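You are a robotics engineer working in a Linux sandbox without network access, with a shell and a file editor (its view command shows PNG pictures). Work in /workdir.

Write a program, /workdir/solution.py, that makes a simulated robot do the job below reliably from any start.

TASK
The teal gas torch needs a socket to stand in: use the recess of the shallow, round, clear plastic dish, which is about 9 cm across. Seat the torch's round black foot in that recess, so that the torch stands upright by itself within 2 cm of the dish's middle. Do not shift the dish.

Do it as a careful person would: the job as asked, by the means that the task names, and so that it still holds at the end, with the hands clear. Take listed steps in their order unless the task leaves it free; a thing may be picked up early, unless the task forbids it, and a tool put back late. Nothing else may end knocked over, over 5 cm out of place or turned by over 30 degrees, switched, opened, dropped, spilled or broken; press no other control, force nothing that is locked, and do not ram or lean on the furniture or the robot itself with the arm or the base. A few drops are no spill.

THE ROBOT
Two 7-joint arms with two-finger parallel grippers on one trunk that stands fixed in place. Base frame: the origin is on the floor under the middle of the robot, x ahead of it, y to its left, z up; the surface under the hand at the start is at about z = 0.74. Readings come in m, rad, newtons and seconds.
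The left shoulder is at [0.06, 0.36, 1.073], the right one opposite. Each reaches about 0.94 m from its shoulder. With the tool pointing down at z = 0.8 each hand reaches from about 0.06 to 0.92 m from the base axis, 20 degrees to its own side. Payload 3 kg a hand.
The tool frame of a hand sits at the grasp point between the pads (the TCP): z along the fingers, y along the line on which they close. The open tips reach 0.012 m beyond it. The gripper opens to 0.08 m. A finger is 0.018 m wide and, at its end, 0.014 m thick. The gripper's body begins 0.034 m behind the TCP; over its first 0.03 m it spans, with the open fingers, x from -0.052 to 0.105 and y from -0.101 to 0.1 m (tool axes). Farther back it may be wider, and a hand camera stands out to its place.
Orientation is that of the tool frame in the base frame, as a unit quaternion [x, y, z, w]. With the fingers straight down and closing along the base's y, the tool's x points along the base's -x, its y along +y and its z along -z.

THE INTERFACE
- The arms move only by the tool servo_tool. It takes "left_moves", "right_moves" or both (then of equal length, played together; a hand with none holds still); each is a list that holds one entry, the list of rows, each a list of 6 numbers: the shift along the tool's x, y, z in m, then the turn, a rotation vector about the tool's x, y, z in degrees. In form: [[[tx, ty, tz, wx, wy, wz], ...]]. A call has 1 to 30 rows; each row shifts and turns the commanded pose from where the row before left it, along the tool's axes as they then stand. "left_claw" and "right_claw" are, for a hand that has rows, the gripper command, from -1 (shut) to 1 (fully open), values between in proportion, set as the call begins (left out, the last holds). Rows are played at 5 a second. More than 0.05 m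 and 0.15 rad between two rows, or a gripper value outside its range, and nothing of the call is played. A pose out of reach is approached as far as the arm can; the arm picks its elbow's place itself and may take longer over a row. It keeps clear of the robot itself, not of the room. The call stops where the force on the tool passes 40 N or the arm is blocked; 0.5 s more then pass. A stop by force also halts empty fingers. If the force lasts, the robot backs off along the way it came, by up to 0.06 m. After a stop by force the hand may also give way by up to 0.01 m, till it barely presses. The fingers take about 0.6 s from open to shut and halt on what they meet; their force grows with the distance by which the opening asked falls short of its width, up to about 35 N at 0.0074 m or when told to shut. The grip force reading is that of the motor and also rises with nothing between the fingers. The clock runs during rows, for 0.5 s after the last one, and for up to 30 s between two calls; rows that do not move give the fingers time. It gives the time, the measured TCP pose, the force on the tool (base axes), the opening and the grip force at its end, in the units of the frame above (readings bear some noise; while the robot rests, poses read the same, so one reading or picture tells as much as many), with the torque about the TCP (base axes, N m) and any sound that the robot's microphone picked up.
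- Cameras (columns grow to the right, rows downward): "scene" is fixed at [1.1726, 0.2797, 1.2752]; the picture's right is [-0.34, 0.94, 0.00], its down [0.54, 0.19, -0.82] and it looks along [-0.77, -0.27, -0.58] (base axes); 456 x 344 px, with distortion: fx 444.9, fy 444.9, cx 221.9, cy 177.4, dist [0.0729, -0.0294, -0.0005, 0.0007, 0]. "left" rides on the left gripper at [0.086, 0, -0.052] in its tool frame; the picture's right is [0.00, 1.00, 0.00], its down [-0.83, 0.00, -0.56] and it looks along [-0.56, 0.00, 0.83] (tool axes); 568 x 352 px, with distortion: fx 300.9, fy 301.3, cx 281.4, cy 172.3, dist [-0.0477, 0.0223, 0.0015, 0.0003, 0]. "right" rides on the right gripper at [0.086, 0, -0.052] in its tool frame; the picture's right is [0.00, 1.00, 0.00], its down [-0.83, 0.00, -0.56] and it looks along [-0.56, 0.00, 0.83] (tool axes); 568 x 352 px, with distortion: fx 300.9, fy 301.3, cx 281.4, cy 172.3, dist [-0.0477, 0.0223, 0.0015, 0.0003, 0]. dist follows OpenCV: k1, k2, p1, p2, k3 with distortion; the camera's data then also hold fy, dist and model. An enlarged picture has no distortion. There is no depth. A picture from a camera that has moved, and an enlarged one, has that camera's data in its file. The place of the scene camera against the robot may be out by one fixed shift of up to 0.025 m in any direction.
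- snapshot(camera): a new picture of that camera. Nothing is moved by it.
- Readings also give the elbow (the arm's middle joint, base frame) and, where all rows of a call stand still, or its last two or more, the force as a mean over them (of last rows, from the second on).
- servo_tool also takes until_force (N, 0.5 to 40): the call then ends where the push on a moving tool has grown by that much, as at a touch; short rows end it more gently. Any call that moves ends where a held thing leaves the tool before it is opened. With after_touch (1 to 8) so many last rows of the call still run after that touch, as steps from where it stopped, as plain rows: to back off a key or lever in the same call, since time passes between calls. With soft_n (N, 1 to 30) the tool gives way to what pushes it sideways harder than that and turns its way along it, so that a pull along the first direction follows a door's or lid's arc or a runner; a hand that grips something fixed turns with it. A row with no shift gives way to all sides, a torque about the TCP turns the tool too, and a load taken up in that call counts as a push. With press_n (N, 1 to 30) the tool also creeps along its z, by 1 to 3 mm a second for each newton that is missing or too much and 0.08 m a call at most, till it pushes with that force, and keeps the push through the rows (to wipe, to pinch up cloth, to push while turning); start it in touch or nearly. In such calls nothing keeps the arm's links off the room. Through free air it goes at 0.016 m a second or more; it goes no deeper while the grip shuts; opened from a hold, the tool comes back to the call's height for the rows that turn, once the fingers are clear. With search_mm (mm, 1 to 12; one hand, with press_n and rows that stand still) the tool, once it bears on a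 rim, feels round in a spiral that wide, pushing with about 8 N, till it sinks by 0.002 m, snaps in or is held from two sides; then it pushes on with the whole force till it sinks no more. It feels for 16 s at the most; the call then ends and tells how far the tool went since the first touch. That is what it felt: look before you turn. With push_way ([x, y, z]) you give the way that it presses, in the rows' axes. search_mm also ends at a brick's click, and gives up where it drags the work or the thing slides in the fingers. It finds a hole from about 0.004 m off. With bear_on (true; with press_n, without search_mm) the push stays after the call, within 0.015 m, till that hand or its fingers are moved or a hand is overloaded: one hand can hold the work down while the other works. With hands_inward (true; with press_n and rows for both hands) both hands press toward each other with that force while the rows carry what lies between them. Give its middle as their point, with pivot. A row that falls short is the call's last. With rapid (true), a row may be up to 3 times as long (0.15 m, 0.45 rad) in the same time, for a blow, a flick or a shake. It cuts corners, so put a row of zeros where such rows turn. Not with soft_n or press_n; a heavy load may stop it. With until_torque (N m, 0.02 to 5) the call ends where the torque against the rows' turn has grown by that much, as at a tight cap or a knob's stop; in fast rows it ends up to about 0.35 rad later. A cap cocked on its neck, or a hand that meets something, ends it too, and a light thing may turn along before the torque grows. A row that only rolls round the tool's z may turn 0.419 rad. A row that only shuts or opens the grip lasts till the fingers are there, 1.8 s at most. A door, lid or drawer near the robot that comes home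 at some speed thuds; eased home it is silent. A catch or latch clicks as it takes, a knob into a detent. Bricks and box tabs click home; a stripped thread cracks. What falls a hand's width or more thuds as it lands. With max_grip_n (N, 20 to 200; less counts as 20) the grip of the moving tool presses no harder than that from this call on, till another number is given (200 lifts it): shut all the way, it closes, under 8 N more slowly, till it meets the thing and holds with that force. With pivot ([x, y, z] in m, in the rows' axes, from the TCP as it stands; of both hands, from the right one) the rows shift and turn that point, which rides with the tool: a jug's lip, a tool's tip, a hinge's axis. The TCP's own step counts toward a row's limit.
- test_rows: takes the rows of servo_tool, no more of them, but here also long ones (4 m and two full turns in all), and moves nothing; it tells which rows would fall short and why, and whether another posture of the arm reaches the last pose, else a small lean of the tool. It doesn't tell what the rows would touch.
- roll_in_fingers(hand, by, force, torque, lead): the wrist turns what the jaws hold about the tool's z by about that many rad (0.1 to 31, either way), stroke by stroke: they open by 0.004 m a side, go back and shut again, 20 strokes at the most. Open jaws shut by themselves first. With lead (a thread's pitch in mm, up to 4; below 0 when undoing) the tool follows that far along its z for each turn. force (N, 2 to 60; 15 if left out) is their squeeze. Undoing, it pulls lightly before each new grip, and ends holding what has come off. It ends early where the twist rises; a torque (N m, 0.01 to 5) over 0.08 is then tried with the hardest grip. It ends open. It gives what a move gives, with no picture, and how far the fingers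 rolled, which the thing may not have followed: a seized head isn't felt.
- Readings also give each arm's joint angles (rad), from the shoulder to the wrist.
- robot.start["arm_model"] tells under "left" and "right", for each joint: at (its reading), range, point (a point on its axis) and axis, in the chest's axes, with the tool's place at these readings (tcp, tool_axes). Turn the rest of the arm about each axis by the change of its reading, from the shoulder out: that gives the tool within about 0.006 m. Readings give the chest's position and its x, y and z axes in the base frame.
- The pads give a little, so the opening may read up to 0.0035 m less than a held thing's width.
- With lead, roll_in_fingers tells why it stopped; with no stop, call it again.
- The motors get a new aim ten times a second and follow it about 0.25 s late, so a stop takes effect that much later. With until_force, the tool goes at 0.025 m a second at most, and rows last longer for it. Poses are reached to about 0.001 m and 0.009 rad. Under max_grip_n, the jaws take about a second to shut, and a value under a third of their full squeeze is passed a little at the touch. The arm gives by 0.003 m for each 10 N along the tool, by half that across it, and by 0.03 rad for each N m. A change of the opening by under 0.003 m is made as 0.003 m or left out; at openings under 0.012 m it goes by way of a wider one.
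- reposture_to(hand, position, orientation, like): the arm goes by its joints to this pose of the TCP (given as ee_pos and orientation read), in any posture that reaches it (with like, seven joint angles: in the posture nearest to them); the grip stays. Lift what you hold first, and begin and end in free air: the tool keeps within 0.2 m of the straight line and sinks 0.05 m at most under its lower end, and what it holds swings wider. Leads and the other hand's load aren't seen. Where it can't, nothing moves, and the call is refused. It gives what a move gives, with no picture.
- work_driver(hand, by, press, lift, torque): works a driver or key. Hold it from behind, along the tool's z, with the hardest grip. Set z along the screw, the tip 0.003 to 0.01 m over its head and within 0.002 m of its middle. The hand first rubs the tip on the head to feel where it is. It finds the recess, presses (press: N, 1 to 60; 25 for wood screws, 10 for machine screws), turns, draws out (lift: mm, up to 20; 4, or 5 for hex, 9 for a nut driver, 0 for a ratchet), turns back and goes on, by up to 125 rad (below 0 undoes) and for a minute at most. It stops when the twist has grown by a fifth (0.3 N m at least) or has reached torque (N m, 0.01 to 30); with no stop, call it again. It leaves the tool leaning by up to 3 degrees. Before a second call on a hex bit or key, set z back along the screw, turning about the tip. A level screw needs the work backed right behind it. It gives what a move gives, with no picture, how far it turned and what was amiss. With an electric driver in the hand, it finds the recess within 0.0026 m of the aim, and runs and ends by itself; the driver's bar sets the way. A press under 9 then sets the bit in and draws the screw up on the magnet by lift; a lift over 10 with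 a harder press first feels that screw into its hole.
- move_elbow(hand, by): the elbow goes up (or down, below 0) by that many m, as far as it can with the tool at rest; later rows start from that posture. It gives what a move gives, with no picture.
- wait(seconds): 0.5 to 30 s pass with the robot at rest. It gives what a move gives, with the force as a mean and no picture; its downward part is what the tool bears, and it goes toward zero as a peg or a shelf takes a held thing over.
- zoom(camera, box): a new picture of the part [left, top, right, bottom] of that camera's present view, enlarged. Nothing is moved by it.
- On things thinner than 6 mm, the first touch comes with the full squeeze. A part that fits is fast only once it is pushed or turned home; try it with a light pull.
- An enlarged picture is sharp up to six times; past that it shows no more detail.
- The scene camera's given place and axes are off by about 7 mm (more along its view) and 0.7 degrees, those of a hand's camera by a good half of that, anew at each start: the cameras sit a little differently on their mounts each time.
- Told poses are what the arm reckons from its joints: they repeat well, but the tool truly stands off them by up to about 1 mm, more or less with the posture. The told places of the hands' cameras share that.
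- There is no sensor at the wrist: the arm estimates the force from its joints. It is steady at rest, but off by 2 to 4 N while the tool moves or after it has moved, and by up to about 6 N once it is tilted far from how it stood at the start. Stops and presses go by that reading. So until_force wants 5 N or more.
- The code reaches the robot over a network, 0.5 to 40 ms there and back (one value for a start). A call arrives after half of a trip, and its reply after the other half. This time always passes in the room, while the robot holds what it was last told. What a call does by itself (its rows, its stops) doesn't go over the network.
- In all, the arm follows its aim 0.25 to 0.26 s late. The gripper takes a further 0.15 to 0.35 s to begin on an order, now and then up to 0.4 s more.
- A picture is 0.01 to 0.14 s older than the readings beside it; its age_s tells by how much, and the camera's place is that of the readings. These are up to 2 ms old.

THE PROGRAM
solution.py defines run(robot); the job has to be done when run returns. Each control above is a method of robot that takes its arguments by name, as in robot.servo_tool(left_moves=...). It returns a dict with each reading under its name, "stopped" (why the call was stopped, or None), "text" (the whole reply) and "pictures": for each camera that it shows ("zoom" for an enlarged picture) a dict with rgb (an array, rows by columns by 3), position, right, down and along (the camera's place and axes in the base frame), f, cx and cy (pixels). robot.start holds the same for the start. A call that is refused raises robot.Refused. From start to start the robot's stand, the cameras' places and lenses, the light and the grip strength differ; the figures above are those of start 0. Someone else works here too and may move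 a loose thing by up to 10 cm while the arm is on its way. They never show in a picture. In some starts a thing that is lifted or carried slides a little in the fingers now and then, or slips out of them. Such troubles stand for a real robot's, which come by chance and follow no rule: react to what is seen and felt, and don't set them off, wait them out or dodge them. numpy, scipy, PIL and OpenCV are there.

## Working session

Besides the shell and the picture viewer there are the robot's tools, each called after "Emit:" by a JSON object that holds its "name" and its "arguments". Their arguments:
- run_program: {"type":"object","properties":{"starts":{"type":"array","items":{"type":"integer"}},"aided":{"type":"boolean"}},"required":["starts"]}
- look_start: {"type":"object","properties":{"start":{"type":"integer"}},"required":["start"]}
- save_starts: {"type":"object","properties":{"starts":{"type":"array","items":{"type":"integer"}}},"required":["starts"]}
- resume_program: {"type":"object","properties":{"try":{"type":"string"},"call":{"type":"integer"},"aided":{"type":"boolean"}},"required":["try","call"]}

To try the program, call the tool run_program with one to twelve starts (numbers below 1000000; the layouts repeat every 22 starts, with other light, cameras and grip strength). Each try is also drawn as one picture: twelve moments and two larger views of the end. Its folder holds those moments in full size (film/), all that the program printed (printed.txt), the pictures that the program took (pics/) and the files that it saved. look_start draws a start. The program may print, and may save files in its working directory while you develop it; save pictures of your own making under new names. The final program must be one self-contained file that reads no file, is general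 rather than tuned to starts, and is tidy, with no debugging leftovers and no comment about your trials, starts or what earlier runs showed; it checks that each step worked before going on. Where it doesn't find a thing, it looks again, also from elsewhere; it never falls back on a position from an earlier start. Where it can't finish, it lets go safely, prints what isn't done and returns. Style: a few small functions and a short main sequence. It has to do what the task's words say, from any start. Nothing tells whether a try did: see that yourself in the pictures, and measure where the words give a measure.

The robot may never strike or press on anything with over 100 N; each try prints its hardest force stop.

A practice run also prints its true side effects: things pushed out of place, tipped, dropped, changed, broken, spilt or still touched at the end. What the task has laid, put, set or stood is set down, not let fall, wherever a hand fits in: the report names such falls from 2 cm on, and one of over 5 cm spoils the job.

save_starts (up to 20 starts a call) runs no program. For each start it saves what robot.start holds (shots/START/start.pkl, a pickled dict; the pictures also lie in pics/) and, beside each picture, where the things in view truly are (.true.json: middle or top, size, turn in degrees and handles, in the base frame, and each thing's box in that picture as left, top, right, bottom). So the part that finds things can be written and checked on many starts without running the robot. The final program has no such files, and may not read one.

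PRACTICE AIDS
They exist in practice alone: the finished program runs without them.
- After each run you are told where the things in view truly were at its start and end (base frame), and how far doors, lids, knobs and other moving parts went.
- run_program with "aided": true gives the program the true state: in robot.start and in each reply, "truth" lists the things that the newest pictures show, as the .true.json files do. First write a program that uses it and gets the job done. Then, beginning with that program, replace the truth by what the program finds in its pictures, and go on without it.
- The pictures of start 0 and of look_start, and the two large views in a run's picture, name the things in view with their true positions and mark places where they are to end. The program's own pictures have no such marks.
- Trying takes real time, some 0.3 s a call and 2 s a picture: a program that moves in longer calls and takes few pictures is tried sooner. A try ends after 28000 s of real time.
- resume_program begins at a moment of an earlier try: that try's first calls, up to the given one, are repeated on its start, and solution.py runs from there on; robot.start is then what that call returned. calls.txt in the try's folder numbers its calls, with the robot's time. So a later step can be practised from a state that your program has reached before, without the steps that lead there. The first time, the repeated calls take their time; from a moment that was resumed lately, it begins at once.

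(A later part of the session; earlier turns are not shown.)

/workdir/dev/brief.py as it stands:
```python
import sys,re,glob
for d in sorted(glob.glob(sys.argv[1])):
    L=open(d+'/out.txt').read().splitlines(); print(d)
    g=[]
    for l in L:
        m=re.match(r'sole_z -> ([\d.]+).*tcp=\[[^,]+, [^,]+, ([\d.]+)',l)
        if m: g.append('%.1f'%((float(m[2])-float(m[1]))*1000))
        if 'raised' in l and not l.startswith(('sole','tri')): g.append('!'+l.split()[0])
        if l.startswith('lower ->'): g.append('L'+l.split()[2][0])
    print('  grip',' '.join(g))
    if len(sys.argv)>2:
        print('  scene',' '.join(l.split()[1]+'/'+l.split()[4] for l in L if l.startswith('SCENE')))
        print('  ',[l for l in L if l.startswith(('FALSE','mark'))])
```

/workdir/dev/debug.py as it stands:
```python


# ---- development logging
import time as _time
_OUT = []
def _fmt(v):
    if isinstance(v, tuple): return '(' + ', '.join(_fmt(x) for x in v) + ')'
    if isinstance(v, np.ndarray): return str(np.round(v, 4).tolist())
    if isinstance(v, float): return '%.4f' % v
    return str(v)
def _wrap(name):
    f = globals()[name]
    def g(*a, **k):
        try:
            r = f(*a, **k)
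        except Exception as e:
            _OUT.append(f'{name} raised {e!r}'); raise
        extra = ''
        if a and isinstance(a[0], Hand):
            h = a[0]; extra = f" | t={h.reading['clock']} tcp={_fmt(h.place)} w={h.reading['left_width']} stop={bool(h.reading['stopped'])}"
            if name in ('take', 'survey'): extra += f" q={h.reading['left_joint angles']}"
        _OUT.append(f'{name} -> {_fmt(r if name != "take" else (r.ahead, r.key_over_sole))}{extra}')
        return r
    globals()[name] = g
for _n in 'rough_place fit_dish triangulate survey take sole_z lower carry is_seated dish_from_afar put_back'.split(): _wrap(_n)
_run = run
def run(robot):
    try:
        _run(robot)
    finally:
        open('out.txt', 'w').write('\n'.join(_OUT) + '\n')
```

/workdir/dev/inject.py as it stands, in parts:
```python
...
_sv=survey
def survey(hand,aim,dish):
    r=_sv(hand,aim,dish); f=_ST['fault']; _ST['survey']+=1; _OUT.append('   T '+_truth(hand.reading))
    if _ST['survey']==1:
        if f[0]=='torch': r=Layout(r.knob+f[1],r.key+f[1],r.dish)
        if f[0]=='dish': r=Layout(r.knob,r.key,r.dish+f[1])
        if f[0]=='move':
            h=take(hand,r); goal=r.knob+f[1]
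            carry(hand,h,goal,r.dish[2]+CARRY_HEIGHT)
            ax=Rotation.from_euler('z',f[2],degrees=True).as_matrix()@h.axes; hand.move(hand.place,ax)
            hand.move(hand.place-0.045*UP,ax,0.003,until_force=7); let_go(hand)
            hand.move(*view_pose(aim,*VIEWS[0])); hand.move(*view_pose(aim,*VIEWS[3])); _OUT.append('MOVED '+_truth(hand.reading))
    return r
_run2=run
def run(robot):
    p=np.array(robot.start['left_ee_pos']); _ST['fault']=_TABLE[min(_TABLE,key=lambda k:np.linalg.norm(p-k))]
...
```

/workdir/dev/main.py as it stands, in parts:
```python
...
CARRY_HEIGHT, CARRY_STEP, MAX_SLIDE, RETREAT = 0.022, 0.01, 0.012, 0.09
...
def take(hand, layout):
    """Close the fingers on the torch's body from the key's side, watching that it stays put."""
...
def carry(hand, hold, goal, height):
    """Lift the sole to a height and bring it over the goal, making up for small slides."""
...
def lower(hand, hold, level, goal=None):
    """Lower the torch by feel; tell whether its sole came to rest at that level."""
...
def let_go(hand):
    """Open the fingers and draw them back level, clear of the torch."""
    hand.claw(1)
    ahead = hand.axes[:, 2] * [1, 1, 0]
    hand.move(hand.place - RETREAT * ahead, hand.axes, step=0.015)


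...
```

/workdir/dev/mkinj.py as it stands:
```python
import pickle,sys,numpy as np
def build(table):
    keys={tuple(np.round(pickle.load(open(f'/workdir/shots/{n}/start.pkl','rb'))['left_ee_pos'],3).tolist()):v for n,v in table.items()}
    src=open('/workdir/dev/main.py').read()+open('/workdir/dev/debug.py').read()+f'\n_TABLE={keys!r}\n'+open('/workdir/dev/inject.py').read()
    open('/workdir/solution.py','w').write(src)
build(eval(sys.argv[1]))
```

Emit:
{"name": "run_program", "arguments": {"starts": [15,21,22,23,24,25,26,27], "aided": true}}

```text
start 15: the program ran to its end; ended at 94 s after 143 calls; force stops 0; side effects: none; picture: runs/016_start15/film.png
truly, at the start (base frame, m): butane torch middle [0.759, -0.051, 0.818], turned -135.0 degrees; clear wire dish middle [0.834, 0.071, 0.754], turned -135.0 degrees; kitchen scale tare button middle [0.526, -0.109, 0.759], slid to -0.0 (shut 0.0, open 0.002); kitchen scale middle [0.626, -0.131, 0.749], turned -135.0 degrees; torch gas knob middle [0.748, -0.041, 0.901], turned to 0.0 degrees (shut 0.0, open 120.0); torch igniter key middle [0.729, -0.022, 0.871], slid to -0.0 (shut 0.0, open 0.005); end drawer middle [0.714, -0.132, 0.646], slid to 0.0 (shut 0.0, open 0.32); desk lamp middle [0.849, -0.34, 0.968], turned -135.0 degrees; sooted clay tile middle [0.834, 0.071, 0.744], turned -45.0 degrees; steel parts cup middle [0.891, -0.141, 0.758], turned -135.0 degrees; desk lamp switch middle [0.867, -0.424, 0.762], slid to -0.0 (shut 0.0, open 0.002)
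truly, at the end (base frame, m): butane torch middle [0.845, 0.06, 0.83], turned -135.0 degrees; clear wire dish middle [0.835, 0.071, 0.754], turned -135.0 degrees; torch igniter key middle [0.815, 0.09, 0.883], slid to -0.0 (shut 0.0, open 0.005); torch gas knob middle [0.834, 0.071, 0.914], turned to 0.0 degrees (shut 0.0, open 120.0); sooted clay tile middle [0.834, 0.071, 0.744], turned -45.0 degrees; phone middle [0.956, 0.202, 0.794], turned -177.0 degrees; phone stand middle [0.956, 0.235, 0.77], turned -177.0 degrees; small plastic disc middle [0.955, 0.305, 0.742], turned -135.0 degrees; wire drawer middle [0.888, 0.042, 0.646], slid to 0.0 (shut 0.0, open 0.32); balled tissue middle [1.046, 0.227, 0.749]; kitchen scale middle [0.626, -0.131, 0.749], turned -135.0 degrees; kitchen scale tare button middle [0.526, -0.109, 0.759], slid to -0.0 (shut 0.0, open 0.002); brass sheet middle [1.064, 0.289, 0.74], turned -135.0 degrees; striped tissue pack middle [1.072, 0.072, 0.768]; steel parts cup middle [0.891, -0.141, 0.758], turned -135.0 degrees; red wire coil middle [1.074, 0.282, 0.759], turned -135.0 degrees
truly, parts that move: kitchen scale tare button slides from 0 (shut) to 2 (open) mm: -0 at the start, -0 to -0 on the way, -0 at the end; torch gas knob turns from 0 (shut) to 120 (open) degrees: 0 at the start, 0 to 0 on the way, 0 at the end; torch igniter key slides from 0 (shut) to 5 (open) mm: -0 at the start, -0 to -0 on the way, -0 at the end; end drawer slides from 0 (shut) to 320 (open) mm: 0 at the start, 0 to 0 on the way, 0 at the end; desk lamp switch slides from 0 (shut) to 2 (open) mm: -0 at the start, -0 to -0 on the way, -0 at the end; wire drawer slides from 0 (shut) to 320 (open) mm: 0 at the start, 0 to 0 on the way, 0 at the end
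('slack', 7)
Attempt 1: the torch slipped in the fingers.
Done: the torch stands in the dish.

start 21: the program ran to its end; ended at 95 s after 147 calls; force stops 0; side effects: none; picture: runs/016_start21/film.png
truly, at the start (base frame, m): butane torch middle [0.759, -0.052, 0.818], turned -135.0 degrees; clear wire dish middle [0.834, 0.071, 0.754], turned -135.0 degrees; kitchen scale tare button middle [0.526, -0.109, 0.759], slid to -0.0 (shut 0.0, open 0.002); kitchen scale middle [0.626, -0.131, 0.749], turned -135.0 degrees; torch gas knob middle [0.748, -0.041, 0.901], turned to 0.0 degrees (shut 0.0, open 120.0); torch igniter key middle [0.729, -0.022, 0.871], slid to -0.0 (shut 0.0, open 0.005); end drawer middle [0.714, -0.132, 0.646], slid to 0.0 (shut 0.0, open 0.32); desk lamp middle [0.849, -0.34, 0.968], turned -135.0 degrees; sooted clay tile middle [0.834, 0.071, 0.744], turned -45.0 degrees
truly, at the end (base frame, m): butane torch middle [0.844, 0.062, 0.83], turned -136.0 degrees; clear wire dish middle [0.835, 0.071, 0.754], turned -135.0 degrees; torch igniter key middle [0.815, 0.092, 0.883], slid to -0.0 (shut 0.0, open 0.005); torch gas knob middle [0.833, 0.073, 0.914], turned to 0.0 degrees (shut 0.0, open 120.0); sooted clay tile middle [0.835, 0.071, 0.744], turned -45.0 degrees; phone middle [0.956, 0.202, 0.794], turned -177.0 degrees; phone stand middle [0.956, 0.235, 0.77], turned -177.0 degrees; small plastic disc middle [0.955, 0.305, 0.742], turned -135.0 degrees; wire drawer middle [0.888, 0.042, 0.646], slid to 0.0 (shut 0.0, open 0.32); balled tissue middle [1.046, 0.227, 0.749]; kitchen scale middle [0.626, -0.131, 0.749], turned -135.0 degrees; brass shanked ball burr middle [1.02, 0.342, 0.742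], turned -135.0 degrees; kitchen scale tare button middle [0.526, -0.109, 0.759], slid to -0.0 (shut 0.0, open 0.002); striped tissue pack middle [1.072, 0.072, 0.768]; brass sheet middle [1.064, 0.288, 0.74], turned -135.0 degrees; steel parts cup middle [0.891, -0.141, 0.758], turned -135.0 degrees
truly, parts that move: kitchen scale tare button slides from 0 (shut) to 2 (open) mm: -0 at the start, -0 to -0 on the way, -0 at the end; torch gas knob turns from 0 (shut) to 120 (open) degrees: 0 at the start, 0 to 0 on the way, 0 at the end; torch igniter key slides from 0 (shut) to 5 (open) mm: -0 at the start, -0 to -0 on the way, -0 at the end; end drawer slides from 0 (shut) to 320 (open) mm: 0 at the start, 0 to 0 on the way, 0 at the end; wire drawer slides from 0 (shut) to 320 (open) mm: 0 at the start, 0 to 0 on the way, 0 at the end; desk lamp switch slides from 0 (shut) to 2 (open) mm: -0 at the start, -0 to -0 on the way, -0 at the end; upper side drawer slides from 0 (shut) to 320 (open) mm: 45 at the start, 45 to 45 on the way, 45 at the end
('slack', 8)
Attempt 1: the torch slipped in the fingers.
Done: the torch stands in the dish.

start 22: the program ran to its end; ended at 92 s after 136 calls; force stops 0; side effects: none; picture: runs/016_start22/film.png
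truly, at the start (base frame, m): butane torch middle [0.723, -0.016, 0.818], turned -135.0 degrees; clear wire dish middle [0.799, 0.106, 0.754], turned -135.0 degrees; torch gas knob middle [0.713, -0.006, 0.901], turned to 0.0 degrees (shut 0.0, open 120.0); torch igniter key middle [0.694, 0.013, 0.871], slid to -0.0 (shut 0.0, open 0.005); kitchen scale middle [0.59, -0.095, 0.749], turned -135.0 degrees; kitchen scale tare button middle [0.491, -0.073, 0.759], slid to -0.0 (shut 0.0, open 0.002); sooted clay tile middle [0.799, 0.106, 0.744], turned -45.0 degrees; phone middle [0.921, 0.237, 0.794], turned -177.0 degrees; desk lamp middle [0.814, -0.304, 0.968], turned -135.0 degrees; phone stand middle [0.921, 0.27, 0.77], turned -177.0 degrees; steel parts cup middle [0.856, -0.106, 0.758], turned -135.0 degrees; small plastic disc middle [0.92, 0.34, 0.742], turned -135.0 degrees; end drawer middle [0.679, -0.097, 0.646], slid to 0.0 (shut 0.0, open 0.32); desk lamp switch middle [0.832, -0.388, 0.762], slid to -0.0 (shut 0.0, open 0.002); wire drawer middle [0.853, 0.077, 0.646], slid to 0.0 (shut 0.0, open 0.32); balled tissue middle [1.011, 0.262, 0.749]
truly, at the end (base frame, m): butane torch middle [0.81, 0.096, 0.83], turned -135.0 degrees; clear wire dish middle [0.799, 0.106, 0.754], turned -135.0 degrees; torch igniter key middle [0.78, 0.126, 0.883], slid to -0.0 (shut 0.0, open 0.005); torch gas knob middle [0.799, 0.107, 0.914], turned to 0.0 degrees (shut 0.0, open 120.0); sooted clay tile middle [0.799, 0.106, 0.744], turned -45.0 degrees; phone middle [0.921, 0.237, 0.794], turned -177.0 degrees; phone stand middle [0.921, 0.27, 0.77], turned -177.0 degrees; wire drawer middle [0.853, 0.077, 0.646], slid to 0.0 (shut 0.0, open 0.32); balled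 tissue middle [1.011, 0.262, 0.749]; kitchen scale middle [0.59, -0.095, 0.749], turned -135.0 degrees; kitchen scale tare button middle [0.491, -0.073, 0.759], slid to -0.0 (shut 0.0, open 0.002); striped tissue pack middle [1.037, 0.108, 0.768]; brass sheet middle [1.028, 0.324, 0.74], turned -135.0 degrees; steel parts cup middle [0.856, -0.106, 0.758], turned -135.0 degrees; red wire coil middle [1.039, 0.317, 0.759], turned -135.0 degrees; end drawer middle [0.679, -0.097, 0.646], slid to 0.0 (shut 0.0, open 0.32)
truly, parts that move: torch gas knob turns from 0 (shut) to 120 (open) degrees: 0 at the start, 0 to 0 on the way, 0 at the end; torch igniter key slides from 0 (shut) to 5 (open) mm: -0 at the start, -0 to -0 on the way, -0 at the end; kitchen scale tare button slides from 0 (shut) to 2 (open) mm: -0 at the start, -0 to -0 on the way, -0 at the end; end drawer slides from 0 (shut) to 320 (open) mm: 0 at the start, 0 to 0 on the way, 0 at the end; desk lamp switch slides from 0 (shut) to 2 (open) mm: -0 at the start, -0 to -0 on the way, -0 at the end; wire drawer slides from 0 (shut) to 320 (open) mm: 0 at the start, 0 to 0 on the way, 0 at the end
('move', [0.09, -0.01, 0], 0)
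Attempt 1: the torch is no longer where it was seen.
Done: the torch stands in the dish.

start 23: the program ran to its end; ended at 179 s after 509 calls; force stops 0; side effects: torch is still touched; picture: runs/016_start23/film.png
truly, at the start (base frame, m): butane torch middle [0.794, -0.087, 0.818], turned -135.0 degrees; clear wire dish middle [0.87, 0.036, 0.754], turned -135.0 degrees; kitchen scale tare button middle [0.561, -0.144, 0.759], slid to -0.0 (shut 0.0, open 0.002); kitchen scale middle [0.661, -0.166, 0.749], turned -135.0 degrees; torch gas knob middle [0.783, -0.076, 0.901], turned to 0.0 degrees (shut 0.0, open 120.0); torch igniter key middle [0.765, -0.057, 0.871], slid to -0.0 (shut 0.0, open 0.005); end drawer middle [0.75, -0.168, 0.646], slid to 0.0 (shut 0.0, open 0.32); desk lamp middle [0.884, -0.375, 0.968], turned -135.0 degrees; sooted clay tile middle [0.87, 0.036, 0.744], turned -45.0 degrees; phone middle [0.992, 0.167, 0.794], turned -177.0 degrees; steel parts cup middle [0.926, -0.177, 0.758], turned -135.0 degrees; phone stand middle [0.992, 0.2, 0.77], turned -177.0 degrees
truly, at the end (base frame, m): butane torch middle [0.379, 0.311, 0.936], turned -166.0 degrees; clear wire dish middle [0.87, 0.036, 0.754], turned -135.0 degrees; torch gas knob middle [0.367, 0.298, 1.018], turned to 0.0 degrees (shut 0.0, open 120.0); kitchen scale tare button middle [0.561, -0.144, 0.759], slid to -0.0 (shut 0.0, open 0.002); kitchen scale middle [0.661, -0.166, 0.749], turned -135.0 degrees
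truly, parts that move: kitchen scale tare button slides from 0 (shut) to 2 (open) mm: -0 at the start, -0 to -0 on the way, -0 at the end; torch gas knob turns from 0 (shut) to 120 (open) degrees: 0 at the start, 0 to 0 on the way, 0 at the end; torch igniter key slides from 0 (shut) to 5 (open) mm: -0 at the start, -0 to -0 on the way, -0 at the end; end drawer slides from 0 (shut) to 320 (open) mm: 0 at the start, 0 to 0 on the way, 0 at the end; wire drawer slides from 0 (shut) to 320 (open) mm: 0 at the start, 0 to 0 on the way, 0 at the end; upper side drawer slides from 0 (shut) to 320 (open) mm: 45 at the start, 45 to 45 on the way, 45 at the end; desk lamp switch slides from 0 (shut) to 2 (open) mm: -0 at the start, -0 to -0 on the way, -0 at the end
('move', [0.07, -0.065, 0], 15)
Attempt 1: the torch slipped in the fingers.
Attempt 2: the knob was not seen from enough sides.
Attempt 3: the knob was not seen from enough sides.
Attempt 4: the knob was not seen from enough sides.
Attempt 5: it found no way there; nothing moved.
Attempt 6: the knob was not seen from enough sides.
Attempt 7: it found no way there; nothing moved.
Attempt 8: the knob was not seen from enough sides.
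Attempt 9: it found no way there; nothing moved.
Attempt 10: the knob was not seen from enough sides.
Attempt 11: it found no way there; nothing moved.
Not done: the torch was not seen to stand in the dish.

start 24: the program ran to its end; ended at 104 s after 152 calls; force stops 0; side effects: none; picture: runs/016_start24/film.png
truly, at the start (base frame, m): butane torch middle [0.759, -0.051, 0.818], turned -135.0 degrees; clear wire dish middle [0.834, 0.071, 0.754], turned -135.0 degrees; kitchen scale tare button middle [0.526, -0.109, 0.759], slid to -0.0 (shut 0.0, open 0.002); kitchen scale middle [0.626, -0.131, 0.749], turned -135.0 degrees; torch gas knob middle [0.748, -0.041, 0.901], turned to 0.0 degrees (shut 0.0, open 120.0); torch igniter key middle [0.729, -0.022, 0.871], slid to -0.0 (shut 0.0, open 0.005)
truly, at the end (base frame, m): butane torch middle [0.844, 0.06, 0.83], turned -135.0 degrees; clear wire dish middle [0.834, 0.071, 0.754], turned -135.0 degrees; torch igniter key middle [0.815, 0.09, 0.883], slid to -0.0 (shut 0.0, open 0.005); torch gas knob middle [0.834, 0.071, 0.914], turned to 0.0 degrees (shut 0.0, open 120.0); sooted clay tile middle [0.834, 0.071, 0.744], turned -45.0 degrees; phone middle [0.956, 0.202, 0.794], turned -177.0 degrees; phone stand middle [0.956, 0.235, 0.77], turned -177.0 degrees; small plastic disc middle [0.955, 0.305, 0.742], turned -135.0 degrees; wire drawer middle [0.888, 0.042, 0.646], slid to 0.0 (shut 0.0, open 0.32); balled tissue middle [1.046, 0.227, 0.749]; kitchen scale middle [0.626, -0.131, 0.749], turned -135.0 degrees; kitchen scale tare button middle [0.526, -0.109, 0.759], slid to -0.0 (shut 0.0, open 0.002); striped tissue pack middle [1.072, 0.072, 0.768]; steel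 parts cup middle [0.891, -0.141, 0.758], turned -135.0 degrees; red wire coil middle [1.074, 0.282, 0.759], turned -135.0 degrees; end drawer middle [0.714, -0.132, 0.646], slid to 0.0 (shut 0.0, open 0.32)
truly, parts that move: kitchen scale tare button slides from 0 (shut) to 2 (open) mm: -0 at the start, -0 to -0 on the way, -0 at the end; torch gas knob turns from 0 (shut) to 120 (open) degrees: 0 at the start, 0 to 0 on the way, 0 at the end; torch igniter key slides from 0 (shut) to 5 (open) mm: -0 at the start, -0 to -0 on the way, -0 at the end; end drawer slides from 0 (shut) to 320 (open) mm: 0 at the start, 0 to 0 on the way, 0 at the end; wire drawer slides from 0 (shut) to 320 (open) mm: 0 at the start, 0 to 0 on the way, 0 at the end; desk lamp switch slides from 0 (shut) to 2 (open) mm: -0 at the start, -0 to -0 on the way, -0 at the end; upper side drawer slides from 0 (shut) to 320 (open) mm: 45 at the start, 45 to 45 on the way, 45 at the end
('move', [0.07, -0.06, 0], 0)
Attempt 1: the torch is no longer where it was seen.
Done: the torch stands in the dish.

start 25: the program ran to its end; ended at 149 s after 444 calls; force stops 0; side effects: torch is still touched; picture: runs/016_start25/film.png
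truly, at the start (base frame, m): butane torch middle [0.723, -0.016, 0.818], turned -135.0 degrees; clear wire dish middle [0.799, 0.106, 0.754], turned -135.0 degrees; torch gas knob middle [0.713, -0.006, 0.901], turned to 0.0 degrees (shut 0.0, open 120.0); kitchen scale tare button middle [0.491, -0.073, 0.759], slid to -0.0 (shut 0.0, open 0.002); kitchen scale middle [0.59, -0.095, 0.749], turned -135.0 degrees; torch igniter key middle [0.694, 0.013, 0.871], slid to -0.0 (shut 0.0, open 0.005); desk lamp middle [0.814, -0.304, 0.968], turned -135.0 degrees
truly, at the end (base frame, m): butane torch middle [0.332, 0.252, 0.985], turned 180.0 degrees; clear wire dish middle [0.799, 0.106, 0.754], turned -135.0 degrees; torch igniter key middle [0.329, 0.277, 1.048], slid to -0.0 (shut 0.0, open 0.005); torch gas knob middle [0.328, 0.242, 1.069], turned to 0.0 degrees (shut 0.0, open 120.0); kitchen scale tare button middle [0.491, -0.073, 0.759], slid to -0.0 (shut 0.0, open 0.002); kitchen scale middle [0.59, -0.095, 0.749], turned -135.0 degrees
truly, parts that move: torch gas knob turns from 0 (shut) to 120 (open) degrees: 0 at the start, 0 to 0 on the way, 0 at the end; kitchen scale tare button slides from 0 (shut) to 2 (open) mm: -0 at the start, -0 to -0 on the way, -0 at the end; torch igniter key slides from 0 (shut) to 5 (open) mm: -0 at the start, -0 to -0 on the way, -0 at the end; end drawer slides from 0 (shut) to 320 (open) mm: 0 at the start, 0 to 0 on the way, 0 at the end; wire drawer slides from 0 (shut) to 320 (open) mm: 0 at the start, 0 to 0 on the way, 0 at the end; desk lamp switch slides from 0 (shut) to 2 (open) mm: -0 at the start, -0 to -0 on the way, -0 at the end
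('move', [0.02, -0.095, 0], 0)
Attempt 1: the torch slipped in the fingers.
Attempt 2: the knob was not seen from enough sides.
Attempt 3: it found no way there; nothing moved.
Attempt 4: the knob was not seen from enough sides.
Attempt 5: it found no way there; nothing moved.
Attempt 6: the knob was not seen from enough sides.
Attempt 7: it found no way there; nothing moved.
Attempt 8: the knob was not seen from enough sides.
Attempt 9: it found no way there; nothing moved.
Attempt 10: the knob was not seen from enough sides.
Attempt 11: it found no way there; nothing moved.
Not done: the torch was not seen to stand in the dish.

start 26: the program ran to its end; ended at 96 s after 144 calls; force stops 0; side effects: none; picture: runs/016_start26/film.png
truly, at the start (base frame, m): butane torch middle [0.794, -0.087, 0.818], turned -135.0 degrees; clear wire dish middle [0.87, 0.035, 0.754], turned -135.0 degrees; kitchen scale tare button middle [0.561, -0.144, 0.759], slid to -0.0 (shut 0.0, open 0.002); torch gas knob middle [0.783, -0.076, 0.901], turned to 0.0 degrees (shut 0.0, open 120.0); kitchen scale middle [0.661, -0.166, 0.749], turned -135.0 degrees; torch igniter key middle [0.765, -0.057, 0.871], slid to -0.0 (shut 0.0, open 0.005); end drawer middle [0.75, -0.168, 0.646], slid to 0.0 (shut 0.0, open 0.32); desk lamp middle [0.884, -0.375, 0.968], turned -135.0 degrees; steel parts cup middle [0.926, -0.177, 0.758], turned -135.0 degrees
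truly, at the end (base frame, m): butane torch middle [0.877, 0.023, 0.83], turned -150.0 degrees; clear wire dish middle [0.87, 0.035, 0.754], turned -135.0 degrees; torch igniter key middle [0.856, 0.06, 0.883], slid to -0.0 (shut 0.0, open 0.005); torch gas knob middle [0.869, 0.036, 0.914], turned to 0.0 degrees (shut 0.0, open 120.0); sooted clay tile middle [0.87, 0.035, 0.744], turned -45.0 degrees; phone middle [0.992, 0.166, 0.794], turned -177.0 degrees; phone stand middle [0.992, 0.2, 0.77], turned -177.0 degrees; small plastic disc middle [0.99, 0.269, 0.742], turned -135.0 degrees; wire drawer middle [0.923, 0.006, 0.646], slid to 0.0 (shut 0.0, open 0.32); kitchen scale middle [0.661, -0.166, 0.749], turned -135.0 degrees; balled tissue middle [1.081, 0.191, 0.749]; brass shanked ball burr middle [1.055, 0.307, 0.742], turned -135.0 degrees; kitchen scale tare button middle [0.561, -0.144, 0.759], slid to -0.0 (shut 0.0, open 0.002); striped tissue pack middle [1.108, 0.037, 0.768]; brass sheet middle [1.099, 0.253, 0.74], turned -135.0 degrees; steel parts cup middle [0.926, -0.177, 0.758], turned -135.0 degrees
truly, parts that move: kitchen scale tare button slides from 0 (shut) to 2 (open) mm: -0 at the start, -0 to -0 on the way, -0 at the end; torch gas knob turns from 0 (shut) to 120 (open) degrees: 0 at the start, 0 to 0 on the way, 0 at the end; torch igniter key slides from 0 (shut) to 5 (open) mm: -0 at the start, -0 to -0 on the way, -0 at the end; end drawer slides from 0 (shut) to 320 (open) mm: 0 at the start, 0 to 0 on the way, 0 at the end; wire drawer slides from 0 (shut) to 320 (open) mm: 0 at the start, 0 to 0 on the way, 0 at the end; desk lamp switch slides from 0 (shut) to 2 (open) mm: -0 at the start, -0 to -0 on the way, -0 at the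 end; upper side drawer slides from 0 (shut) to 320 (open) mm: 45 at the start, 45 to 45 on the way, 45 at the end
('move', [-0.07, 0.07, 0], -15)
Attempt 1: the torch is no longer where it was seen.
Done: the torch stands in the dish.

start 27: the program ran to its end; ended at 98 s after 134 calls; force stops 0; side effects: none; picture: runs/016_start27/film.png
truly, at the start (base frame, m): butane torch middle [0.759, -0.051, 0.818], turned -135.0 degrees; clear wire dish middle [0.834, 0.071, 0.754], turned -135.0 degrees; torch gas knob middle [0.748, -0.041, 0.901], turned to 0.0 degrees (shut 0.0, open 120.0); torch igniter key middle [0.729, -0.022, 0.871], slid to -0.0 (shut 0.0, open 0.005); kitchen scale tare button middle [0.526, -0.109, 0.759], slid to -0.0 (shut 0.0, open 0.002); kitchen scale middle [0.626, -0.131, 0.749], turned -135.0 degrees; desk lamp middle [0.849, -0.34, 0.968], turned -135.0 degrees
truly, at the end (base frame, m): butane torch middle [0.836, 0.057, 0.83], turned -168.0 degrees; clear wire dish middle [0.835, 0.071, 0.754], turned -135.0 degrees; torch igniter key middle [0.828, 0.098, 0.883], slid to -0.0 (shut 0.0, open 0.005); torch gas knob middle [0.833, 0.072, 0.914], turned to 0.0 degrees (shut 0.0, open 120.0); sooted clay tile middle [0.834, 0.071, 0.744], turned -45.0 degrees; phone middle [0.956, 0.202, 0.794], turned -177.0 degrees; phone stand middle [0.956, 0.235, 0.77], turned -177.0 degrees; small plastic disc middle [0.955, 0.305, 0.742], turned -135.0 degrees; wire drawer middle [0.888, 0.042, 0.646], slid to 0.0 (shut 0.0, open 0.32); kitchen scale middle [0.626, -0.131, 0.749], turned -135.0 degrees; balled tissue middle [1.046, 0.227, 0.749]; kitchen scale tare button middle [0.526, -0.109, 0.759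], slid to -0.0 (shut 0.0, open 0.002); striped tissue pack middle [1.072, 0.072, 0.768]; steel parts cup middle [0.891, -0.141, 0.758], turned -135.0 degrees; brass sheet middle [1.064, 0.289, 0.74], turned -135.0 degrees; end drawer middle [0.714, -0.132, 0.646], slid to 0.0 (shut 0.0, open 0.32)
truly, parts that move: torch gas knob turns from 0 (shut) to 120 (open) degrees: 0 at the start, 0 to 0 on the way, 0 at the end; torch igniter key slides from 0 (shut) to 5 (open) mm: -0 at the start, -0 to -0 on the way, -0 at the end; kitchen scale tare button slides from 0 (shut) to 2 (open) mm: -0 at the start, -0 to -0 on the way, -0 at the end; end drawer slides from 0 (shut) to 320 (open) mm: 0 at the start, 0 to 0 on the way, 0 at the end; wire drawer slides from 0 (shut) to 320 (open) mm: 0 at the start, 0 to 0 on the way, 0 at the end; desk lamp switch slides from 0 (shut) to 2 (open) mm: -0 at the start, -0 to -0 on the way, -0 at the end
('move', [0.05, -0.03, 0], -30)
Attempt 1: the torch is no longer where it was seen.
Done: the torch stands in the dish.
```

```bash
cd /workdir/dev; for s in 23 25; do echo == $s; grep -v fit_dish ../runs/016_start$s/out.txt | cut -c1-200 | sed -n 1,22p; done; python brief.py '../runs/016_*'
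```

```text
== 23
rough_place -> [0.7935, -0.0946, 0.902]
triangulate -> (([0.784, -0.0763, 0.8991], [0.7659, -0.0575, 0.87], [0.8704, 0.0359, 0.7498]), [0.0008, 0.0012, 0.0019, 0.0007, 0.0048, -0.001])
survey -> ([0.784, -0.0763, 0.8991], [0.7659, -0.0575, 0.87], [0.8704, 0.0359, 0.7498]) | t=14.2 tcp=[0.7126, 0.0999, 0.8882] w=0.08 stop=False q=[-0.71, 1.152, 1.107, 1.895, 2.724, 0.513, -0.272]
   T torch [0.794, -0.087, 0.818] y-135.0 t0;  dish [0.87, 0.036, 0.754] y-135.0 t0;  knob [0.783, -0.076, 0.901] yNone tNone;  tile [0.87, 0.036, 0.744] y-45.0 t0
take -> ([0.7071, -0.7071, 0.0], 0.1401) | t=23.2 tcp=[0.7814, -0.0752, 0.8115] w=0.039 stop=False q=[-0.059, 1.412, 0.902, 1.154, 2.34, 0.445, -0.262]
sole_z -> 0.7371 | t=23.2 tcp=[0.7814, -0.0752, 0.8115] w=0.039 stop=False
   T torch [0.794, -0.086, 0.822] y-131.0 t1;  dish [0.87, 0.036, 0.754] y-135.0 t0;  knob [0.782, -0.077, 0.905] yNone tNone;  tile [0.87, 0.036, 0.744] y-45.0 t0
sole_z -> 0.7398 | t=25.2 tcp=[0.7817, -0.0755, 0.847] w=0.0389 stop=False
carry raised Setback('the torch slipped in the fingers')
rough_place -> [0.7893, -0.0981, 0.902]
triangulate raised Setback('the knob was not seen from enough sides')
survey raised Setback('the knob was not seen from enough sides')
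rough_place -> [0.4887, 0.0456, 0.902]
triangulate raised Setback('the knob was not seen from enough sides')
survey raised Setback('the knob was not seen from enough sides')
rough_place -> [0.75, 0.0]
triangulate raised Setback('the knob was not seen from enough sides')
survey raised Setback('the knob was not seen from enough sides')
rough_place -> [0.4379, 0.179, 0.902]
triangulate raised Setback('the knob was not seen from enough sides')
survey raised Setback('the knob was not seen from enough sides')
rough_place -> [0.1771, 0.2649, 0.902]
== 25
rough_place -> [0.7091, 0.0011, 0.902]
triangulate -> (([0.7134, -0.0042, 0.9007], [0.6951, 0.0145, 0.8714], [0.7998, 0.1072, 0.7514]), [-0.0047, -0.004, 0.003, 0.0015, -0.0037, 0.0057])
survey -> ([0.7134, -0.0042, 0.9007], [0.6951, 0.0145, 0.8714], [0.7998, 0.1072, 0.7514]) | t=13.5 tcp=[0.6366, 0.1609, 0.8881] w=0.0799 stop=False q=[0.162, 0.405, 0.079, 2.33, 2.698, 1.002, 0.586]
   T torch [0.723, -0.016, 0.818] y-135.0 t0;  dish [0.799, 0.106, 0.754] y-135.0 t0;  knob [0.713, -0.006, 0.901] yNone tNone;  tile [0.799, 0.106, 0.744] y-45.0 t0
take -> ([0.7071, -0.7071, 0.0], 0.1394) | t=22.7 tcp=[0.7113, -0.0013, 0.8121] w=0.0393 stop=False q=[0.384, 0.871, 0.058, 1.772, 2.717, 1.002, 0.161]
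sole_z -> 0.7387 | t=22.7 tcp=[0.7113, -0.0013, 0.8121] w=0.0393 stop=False
   T torch [0.724, -0.015, 0.818] y-136.0 t0;  dish [0.799, 0.106, 0.754] y-135.0 t0;  knob [0.714, -0.004, 0.901] yNone tNone;  tile [0.799, 0.106, 0.744] y-45.0 t0
sole_z -> 0.7374 | t=23.9 tcp=[0.7113, -0.0015, 0.8466] w=0.0393 stop=False
carry raised Setback('the torch slipped in the fingers')
rough_place -> [0.7164, -0.0154, 0.902]
triangulate raised Setback('the knob was not seen from enough sides')
survey raised Setback('the knob was not seen from enough sides')
rough_place -> [0.4007, 0.1148, 0.902]
triangulate raised Setback('the knob was not seen from enough sides')
survey raised Setback('the knob was not seen from enough sides')
rough_place -> [0.0329, 0.1199, 0.902]
triangulate raised Setback('the knob was not seen from enough sides')
survey raised Setback('the knob was not seen from enough sides')
rough_place -> [0.0161, 0.1229, 0.902]
triangulate raised Setback('the knob was not seen from enough sides')
survey raised Setback('the knob was not seen from enough sides')
rough_place -> [-0.0054, 0.1275, 0.902]
../runs/016_start15
  grip 73.8 74.1 75.1 74.7 74.7 74.8 74.7 110.0 !carry 110.1 110.1 109.9 110.3 109.9 110.2 109.9 109.8 109.7 LT 74.8 74.6 74.6 74.5 75.9 74.6 74.6 74.8 74.4 75.4 74.2 74.4 74.9 75.2 74.2 75.0 74.7 LT
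../runs/016_start21
  grip 74.4 73.6 73.9 73.7 74.0 73.7 74.1 73.7 109.7 !carry 109.7 109.7 109.8 109.5 109.7 109.7 109.5 109.8 109.6 109.4 LT 74.3 73.1 73.9 73.8 73.1 73.3 73.4 73.3 73.0 73.1 73.4 73.4 73.5 73.6 73.5 73.5 73.8 LT
../runs/016_start22
  grip 74.3 74.3 73.8 74.4 73.9 73.9 74.7 73.9 74.6 73.9 74.2 !take 73.6 73.1 73.1 73.4 72.8 73.8 73.0 72.6 73.4 73.3 73.9 73.0 73.2 73.0 73.3 LT
../runs/016_start23
  grip 74.4 107.2 !carry !survey !survey !survey !survey !survey !survey
../runs/016_start24
  grip 74.3 73.6 73.3 73.2 73.7 73.0 73.8 73.0 73.9 73.4 73.4 !take 74.3 74.3 74.4 73.5 74.3 74.2 74.4 74.0 74.4 74.2 74.5 74.4 75.1 74.0 74.6 74.2 74.0 73.8 74.5 74.1 LT
../runs/016_start25
  grip 73.4 109.2 !carry !survey !survey !survey !survey !survey
../runs/016_start26
  grip 74.2 74.4 74.1 74.5 75.0 74.2 74.7 74.0 74.6 74.3 74.7 !take 74.0 74.1 74.2 74.0 74.0 74.1 74.5 73.9 74.8 74.3 74.6 74.9 73.7 74.9 74.3 74.5 73.9 74.5 74.2 LT
../runs/016_start27
  grip 73.7 73.3 73.6 73.0 72.9 73.4 73.5 !take 74.4 74.5 73.6 74.5 74.3 73.7 75.2 75.4 75.4 75.9 74.5 75.1 75.3 75.4 75.7 75.0 75.5 LT
```

```bash
cd /workdir/dev; grep -i "grasp_force\|grip" ../runs/016_start25/calls.txt | head -3; sed -n 1,40p ../runs/016_start25/calls.txt | cut -c1-170; python - <<'E'
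s=open('inject.py').read()
s=s.replace('''            h=take(hand,r); goal=r.knob+f[1]
            carry(hand,h,goal,r.dish[2]+CARRY_HEIGHT)
''','''            goal=r.knob+f[1]
            for _ in range(3):
                h=take(hand,r)
                try:
                    carry(hand,h,goal,r.dish[2]+CARRY_HEIGHT); break
                except Setback as e:
                    print('injector:',e); lower(hand,h,0.74); let_go(hand); r=_sv(hand,aim,r.dish)
''')
open('inject.py','w').write(s)
E
python mkinj.py "{23:('move',[0.07,-0.065,0],15),25:('move',[0.02,-0.095,0],0),26:('move',[0.09,0.0,0],0),22:('move',[-0.09,0.04,0],0)}"
```

```text
1 1.5 s servo_tool
2 1.6 s snapshot
3 5.4 s reposture_to
4 6.6 s servo_tool
5 6.6 s snapshot
6 6.9 s zoom
7 9.1 s servo_tool
8 9.2 s snapshot
9 9.2 s zoom
10 10.8 s servo_tool
11 10.8 s snapshot
12 10.8 s zoom
13 13.5 s servo_tool
14 13.5 s snapshot
15 13.6 s zoom
16 15.2 s servo_tool
17 15.3 s snapshot
18 16.9 s servo_tool
19 16.9 s snapshot
20 18.2 s servo_tool
21 18.3 s snapshot
22 19.4 s servo_tool
23 19.4 s snapshot
24 20.4 s servo_tool
25 22.7 s servo_tool
26 22.7 s snapshot
27 22.8 s snapshot
28 23.9 s servo_tool
29 24.0 s snapshot
30 24.0 s snapshot
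31 24.1 s snapshot
32 26.1 s reposture_to
33 27.3 s servo_tool
34 27.3 s snapshot
35 27.8 s zoom
36 29.0 s servo_tool
37 29.0 s snapshot
38 29.1 s zoom
39 30.3 s servo_tool
40 30.4 s snapshot
```

Emit:
{"name": "run_program", "arguments": {"starts": [22,23,25,26], "aided": true}}

```text
start 22: the program ran to its end; ended at 149 s after 223 calls; force stops 0; side effects: none; picture: runs/017_start22/film.png
truly, at the start (base frame, m): butane torch middle [0.723, -0.016, 0.818], turned -135.0 degrees; clear wire dish middle [0.799, 0.106, 0.754], turned -135.0 degrees; torch gas knob middle [0.713, -0.006, 0.901], turned to 0.0 degrees (shut 0.0, open 120.0); torch igniter key middle [0.694, 0.013, 0.871], slid to -0.0 (shut 0.0, open 0.005); kitchen scale middle [0.59, -0.095, 0.749], turned -135.0 degrees; kitchen scale tare button middle [0.491, -0.073, 0.759], slid to -0.0 (shut 0.0, open 0.002); sooted clay tile middle [0.799, 0.106, 0.744], turned -45.0 degrees; phone middle [0.921, 0.237, 0.794], turned -177.0 degrees; desk lamp middle [0.814, -0.304, 0.968], turned -135.0 degrees; phone stand middle [0.921, 0.27, 0.77], turned -177.0 degrees; steel parts cup middle [0.856, -0.106, 0.758], turned -135.0 degrees; small plastic disc middle [0.92, 0.34, 0.742], turned -135.0 degrees; end drawer middle [0.679, -0.097, 0.646], slid to 0.0 (shut 0.0, open 0.32); desk lamp switch middle [0.832, -0.388, 0.762], slid to -0.0 (shut 0.0, open 0.002); wire drawer middle [0.853, 0.077, 0.646], slid to 0.0 (shut 0.0, open 0.32); balled tissue middle [1.011, 0.262, 0.749]
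truly, at the end (base frame, m): butane torch middle [0.634, 0.058, 0.822], turned -93.0 degrees; clear wire dish middle [0.799, 0.106, 0.754], turned -135.0 degrees; torch igniter key middle [0.605, 0.074, 0.881], slid to -0.0 (shut 0.0, open 0.005); torch gas knob middle [0.637, 0.078, 0.905], turned to 0.0 degrees (shut 0.0, open 120.0); sooted clay tile middle [0.799, 0.106, 0.744], turned -45.0 degrees; kitchen scale tare button middle [0.491, -0.073, 0.759], slid to -0.0 (shut 0.0, open 0.002); phone middle [0.921, 0.237, 0.794], turned -177.0 degrees; kitchen scale middle [0.59, -0.095, 0.749], turned -135.0 degrees; phone stand middle [0.921, 0.27, 0.77], turned -177.0 degrees; wire drawer middle [0.853, 0.077, 0.646], slid to 0.0 (shut 0.0, open 0.32); end drawer middle [0.679, -0.097, 0.646], slid to 0.0 (shut 0.0, open 0.32); steel parts cup middle [0.856, -0.106, 0.758], turned -135.0 degrees; balled tissue middle [1.011, 0.262, 0.749]
truly, parts that move: torch gas knob turns from 0 (shut) to 120 (open) degrees: 0 at the start, 0 to 0 on the way, 0 at the end; torch igniter key slides from 0 (shut) to 5 (open) mm: -0 at the start, -0 to -0 on the way, -0 at the end; kitchen scale tare button slides from 0 (shut) to 2 (open) mm: -0 at the start, -0 to -0 on the way, -0 at the end; end drawer slides from 0 (shut) to 320 (open) mm: 0 at the start, 0 to 0 on the way, 0 at the end; desk lamp switch slides from 0 (shut) to 2 (open) mm: -0 at the start, -0 to -0 on the way, -0 at the end; wire drawer slides from 0 (shut) to 320 (open) mm: 0 at the start, 0 to 0 on the way, 0 at the end
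('move', [-0.09, 0.04, 0], 0)
Attempt 1: the torch is no longer where it was seen.
Attempt 2: the views do not agree with each other.
Attempt 3: the views do not agree with each other.
Attempt 4: the views do not agree with each other.
Attempt 5: the views do not agree with each other.
Attempt 6: the views do not agree with each other.
Attempt 7: the views do not agree with each other.
Attempt 8: the views do not agree with each other.
Attempt 9: the views do not agree with each other.
Attempt 10: the views do not agree with each other.
Attempt 11: the views do not agree with each other.
Not done: the torch was not seen to stand in the dish.

start 23: the program ran to its end; ended at 146 s after 213 calls; force stops 0; side effects: none; picture: runs/017_start23/film.png
truly, at the start (base frame, m): butane torch middle [0.794, -0.087, 0.818], turned -135.0 degrees; clear wire dish middle [0.87, 0.036, 0.754], turned -135.0 degrees; kitchen scale tare button middle [0.561, -0.144, 0.759], slid to -0.0 (shut 0.0, open 0.002); kitchen scale middle [0.661, -0.166, 0.749], turned -135.0 degrees; torch gas knob middle [0.783, -0.076, 0.901], turned to 0.0 degrees (shut 0.0, open 120.0); torch igniter key middle [0.765, -0.057, 0.871], slid to -0.0 (shut 0.0, open 0.005); end drawer middle [0.75, -0.168, 0.646], slid to 0.0 (shut 0.0, open 0.32); desk lamp middle [0.884, -0.375, 0.968], turned -135.0 degrees; sooted clay tile middle [0.87, 0.036, 0.744], turned -45.0 degrees; phone middle [0.992, 0.167, 0.794], turned -177.0 degrees; steel parts cup middle [0.926, -0.177, 0.758], turned -135.0 degrees; phone stand middle [0.992, 0.2, 0.77], turned -177.0 degrees
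truly, at the end (base frame, m): butane torch middle [0.875, 0.023, 0.83], turned -161.0 degrees; clear wire dish middle [0.87, 0.036, 0.754], turned -135.0 degrees; torch igniter key middle [0.862, 0.062, 0.883], slid to -0.0 (shut 0.0, open 0.005); torch gas knob middle [0.87, 0.037, 0.914], turned to 0.0 degrees (shut 0.0, open 120.0); sooted clay tile middle [0.87, 0.036, 0.744], turned -45.0 degrees; phone middle [0.992, 0.167, 0.794], turned -177.0 degrees; phone stand middle [0.992, 0.2, 0.77], turned -177.0 degrees; small plastic disc middle [0.99, 0.27, 0.742], turned -135.0 degrees; wire drawer middle [0.923, 0.007, 0.646], slid to 0.0 (shut 0.0, open 0.32); balled tissue middle [1.081, 0.192, 0.749]; kitchen scale middle [0.661, -0.166, 0.749], turned -135.0 degrees; brass shanked ball burr middle [1.055, 0.307, 0.742], turned -135.0 degrees; kitchen scale tare button middle [0.561, -0.144, 0.759], slid to -0.0 (shut 0.0, open 0.002); brass sheet middle [1.099, 0.253, 0.74], turned -135.0 degrees; striped tissue pack middle [1.108, 0.037, 0.768]; steel parts cup middle [0.926, -0.177, 0.758], turned -135.0 degrees
truly, parts that move: kitchen scale tare button slides from 0 (shut) to 2 (open) mm: -0 at the start, -0 to -0 on the way, -0 at the end; torch gas knob turns from 0 (shut) to 120 (open) degrees: 0 at the start, 0 to 0 on the way, 0 at the end; torch igniter key slides from 0 (shut) to 5 (open) mm: -0 at the start, -0 to -0 on the way, -0 at the end; end drawer slides from 0 (shut) to 320 (open) mm: 0 at the start, 0 to 0 on the way, 0 at the end; wire drawer slides from 0 (shut) to 320 (open) mm: 0 at the start, 0 to 0 on the way, 0 at the end; upper side drawer slides from 0 (shut) to 320 (open) mm: 45 at the start, 45 to 45 on the way, 45 at the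 end; desk lamp switch slides from 0 (shut) to 2 (open) mm: -0 at the start, -0 to -0 on the way, -0 at the end
('move', [0.07, -0.065, 0], 15)
injector: the left hand was stopped or fell short
injector: the left hand was stopped or fell short
Attempt 1: the left hand was stopped or fell short.
Done: the torch stands in the dish.

start 25: the program ran to its end; ended at 351 s after 651 calls; force stops 0; side effects: torch tipped; picture: runs/017_start25/film.png
truly, at the start (base frame, m): butane torch middle [0.723, -0.016, 0.818], turned -135.0 degrees; clear wire dish middle [0.799, 0.106, 0.754], turned -135.0 degrees; torch gas knob middle [0.713, -0.006, 0.901], turned to 0.0 degrees (shut 0.0, open 120.0); kitchen scale tare button middle [0.491, -0.073, 0.759], slid to -0.0 (shut 0.0, open 0.002); kitchen scale middle [0.59, -0.095, 0.749], turned -135.0 degrees; torch igniter key middle [0.694, 0.013, 0.871], slid to -0.0 (shut 0.0, open 0.005); desk lamp middle [0.814, -0.304, 0.968], turned -135.0 degrees
truly, at the end (base frame, m): butane torch middle [0.816, -0.155, 0.765], turned 145.0 degrees; clear wire dish middle [0.799, 0.106, 0.754], turned -135.0 degrees; kitchen scale tare button middle [0.491, -0.073, 0.759], slid to -0.0 (shut 0.0, open 0.002); kitchen scale middle [0.59, -0.095, 0.749], turned -135.0 degrees; small plastic disc middle [0.92, 0.34, 0.742], turned -135.0 degrees; phone middle [0.921, 0.237, 0.794], turned -177.0 degrees
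truly, parts that move: torch gas knob turns from 0 (shut) to 120 (open) degrees: 0 at the start, 0 to 0 on the way, 0 at the end; kitchen scale tare button slides from 0 (shut) to 2 (open) mm: -0 at the start, -0 to -0 on the way, -0 at the end; torch igniter key slides from 0 (shut) to 5 (open) mm: -0 at the start, -0 to -0 on the way, -0 at the end; end drawer slides from 0 (shut) to 320 (open) mm: 0 at the start, 0 to 0 on the way, 0 at the end; wire drawer slides from 0 (shut) to 320 (open) mm: 0 at the start, 0 to 0 on the way, 0 at the end; desk lamp switch slides from 0 (shut) to 2 (open) mm: -0 at the start, -0 to -0 on the way, -0 at the end; upper side drawer slides from 0 (shut) to 320 (open) mm: 45 at the start, 45 to 45 on the way, 45 at the end
('move', [0.02, -0.095, 0], 0)
injector: the torch slipped in the fingers
injector: the torch slipped in the fingers
Attempt 1: the torch is no longer where it was seen.
Attempt 2: the knob was not seen from enough sides.
Attempt 3: the knob was not seen from enough sides.
Attempt 4: the knob was not seen from enough sides.
Attempt 5: the knob was not seen from enough sides.
Attempt 6: the knob was not seen from enough sides.
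Attempt 7: the knob was not seen from enough sides.
Attempt 8: the knob was not seen from enough sides.
Attempt 9: the knob was not seen from enough sides.
Attempt 10: the knob was not seen from enough sides.
Attempt 11: the knob was not seen from enough sides.
Not done: the torch was not seen to stand in the dish.

start 26: the program ran to its end; ended at 283 s after 351 calls; force stops 0; side effects: none; picture: runs/017_start26/film.png
truly, at the start (base frame, m): butane torch middle [0.794, -0.087, 0.818], turned -135.0 degrees; clear wire dish middle [0.87, 0.035, 0.754], turned -135.0 degrees; kitchen scale tare button middle [0.561, -0.144, 0.759], slid to -0.0 (shut 0.0, open 0.002); torch gas knob middle [0.783, -0.076, 0.901], turned to 0.0 degrees (shut 0.0, open 120.0); kitchen scale middle [0.661, -0.166, 0.749], turned -135.0 degrees; torch igniter key middle [0.765, -0.057, 0.871], slid to -0.0 (shut 0.0, open 0.005); end drawer middle [0.75, -0.168, 0.646], slid to 0.0 (shut 0.0, open 0.32); desk lamp middle [0.884, -0.375, 0.968], turned -135.0 degrees; steel parts cup middle [0.926, -0.177, 0.758], turned -135.0 degrees
truly, at the end (base frame, m): butane torch middle [0.887, -0.075, 0.818], turned -159.0 degrees; clear wire dish middle [0.87, 0.041, 0.754], turned -134.0 degrees; torch igniter key middle [0.871, -0.036, 0.871], slid to -0.0 (shut 0.0, open 0.005); sooted clay tile middle [0.871, 0.037, 0.744], turned -44.0 degrees; torch gas knob middle [0.881, -0.061, 0.901], turned to 0.0 degrees (shut 0.0, open 120.0); phone middle [0.992, 0.166, 0.794], turned -177.0 degrees; phone stand middle [0.992, 0.2, 0.77], turned -177.0 degrees; wire drawer middle [0.923, 0.006, 0.646], slid to 0.0 (shut 0.0, open 0.32); kitchen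 scale middle [0.661, -0.166, 0.749], turned -135.0 degrees; small plastic disc middle [0.99, 0.269, 0.742], turned -135.0 degrees; kitchen scale tare button middle [0.561, -0.144, 0.759], slid to -0.0 (shut 0.0, open 0.002); steel parts cup middle [0.926, -0.177, 0.758], turned -135.0 degrees; end drawer middle [0.75, -0.168, 0.646], slid to 0.0 (shut 0.0, open 0.32); balled tissue middle [1.081, 0.191, 0.749]; striped tissue pack middle [1.108, 0.037, 0.768]; brass shanked ball burr middle [1.055, 0.307, 0.742], turned -135.0 degrees
truly, parts that move: kitchen scale tare button slides from 0 (shut) to 2 (open) mm: -0 at the start, -0 to -0 on the way, -0 at the end; torch gas knob turns from 0 (shut) to 120 (open) degrees: 0 at the start, 0 to 0 on the way, 0 at the end; torch igniter key slides from 0 (shut) to 5 (open) mm: -0 at the start, -0 to -0 on the way, -0 at the end; end drawer slides from 0 (shut) to 320 (open) mm: 0 at the start, 0 to 0 on the way, 0 at the end; wire drawer slides from 0 (shut) to 320 (open) mm: 0 at the start, 0 to 0 on the way, 0 at the end; desk lamp switch slides from 0 (shut) to 2 (open) mm: -0 at the start, -0 to -0 on the way, -0 at the end
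('move', [0.09, 0.0, 0], 0)
injector: the left hand was stopped or fell short
injector: the left hand was stopped or fell short
Attempt 1: the left hand was stopped or fell short.
Attempt 2: the left hand was stopped or fell short.
Attempt 3: the left hand was stopped or fell short.
Attempt 4: the left hand was stopped or fell short.
Attempt 5: the left hand was stopped or fell short.
Attempt 6: the left hand was stopped or fell short.
Attempt 7: the left hand was stopped or fell short.
Attempt 8: the left hand was stopped or fell short.
Attempt 9: the left hand was stopped or fell short.
Attempt 10: the left hand was stopped or fell short.
Not done: the torch was not seen to stand in the dish.
```

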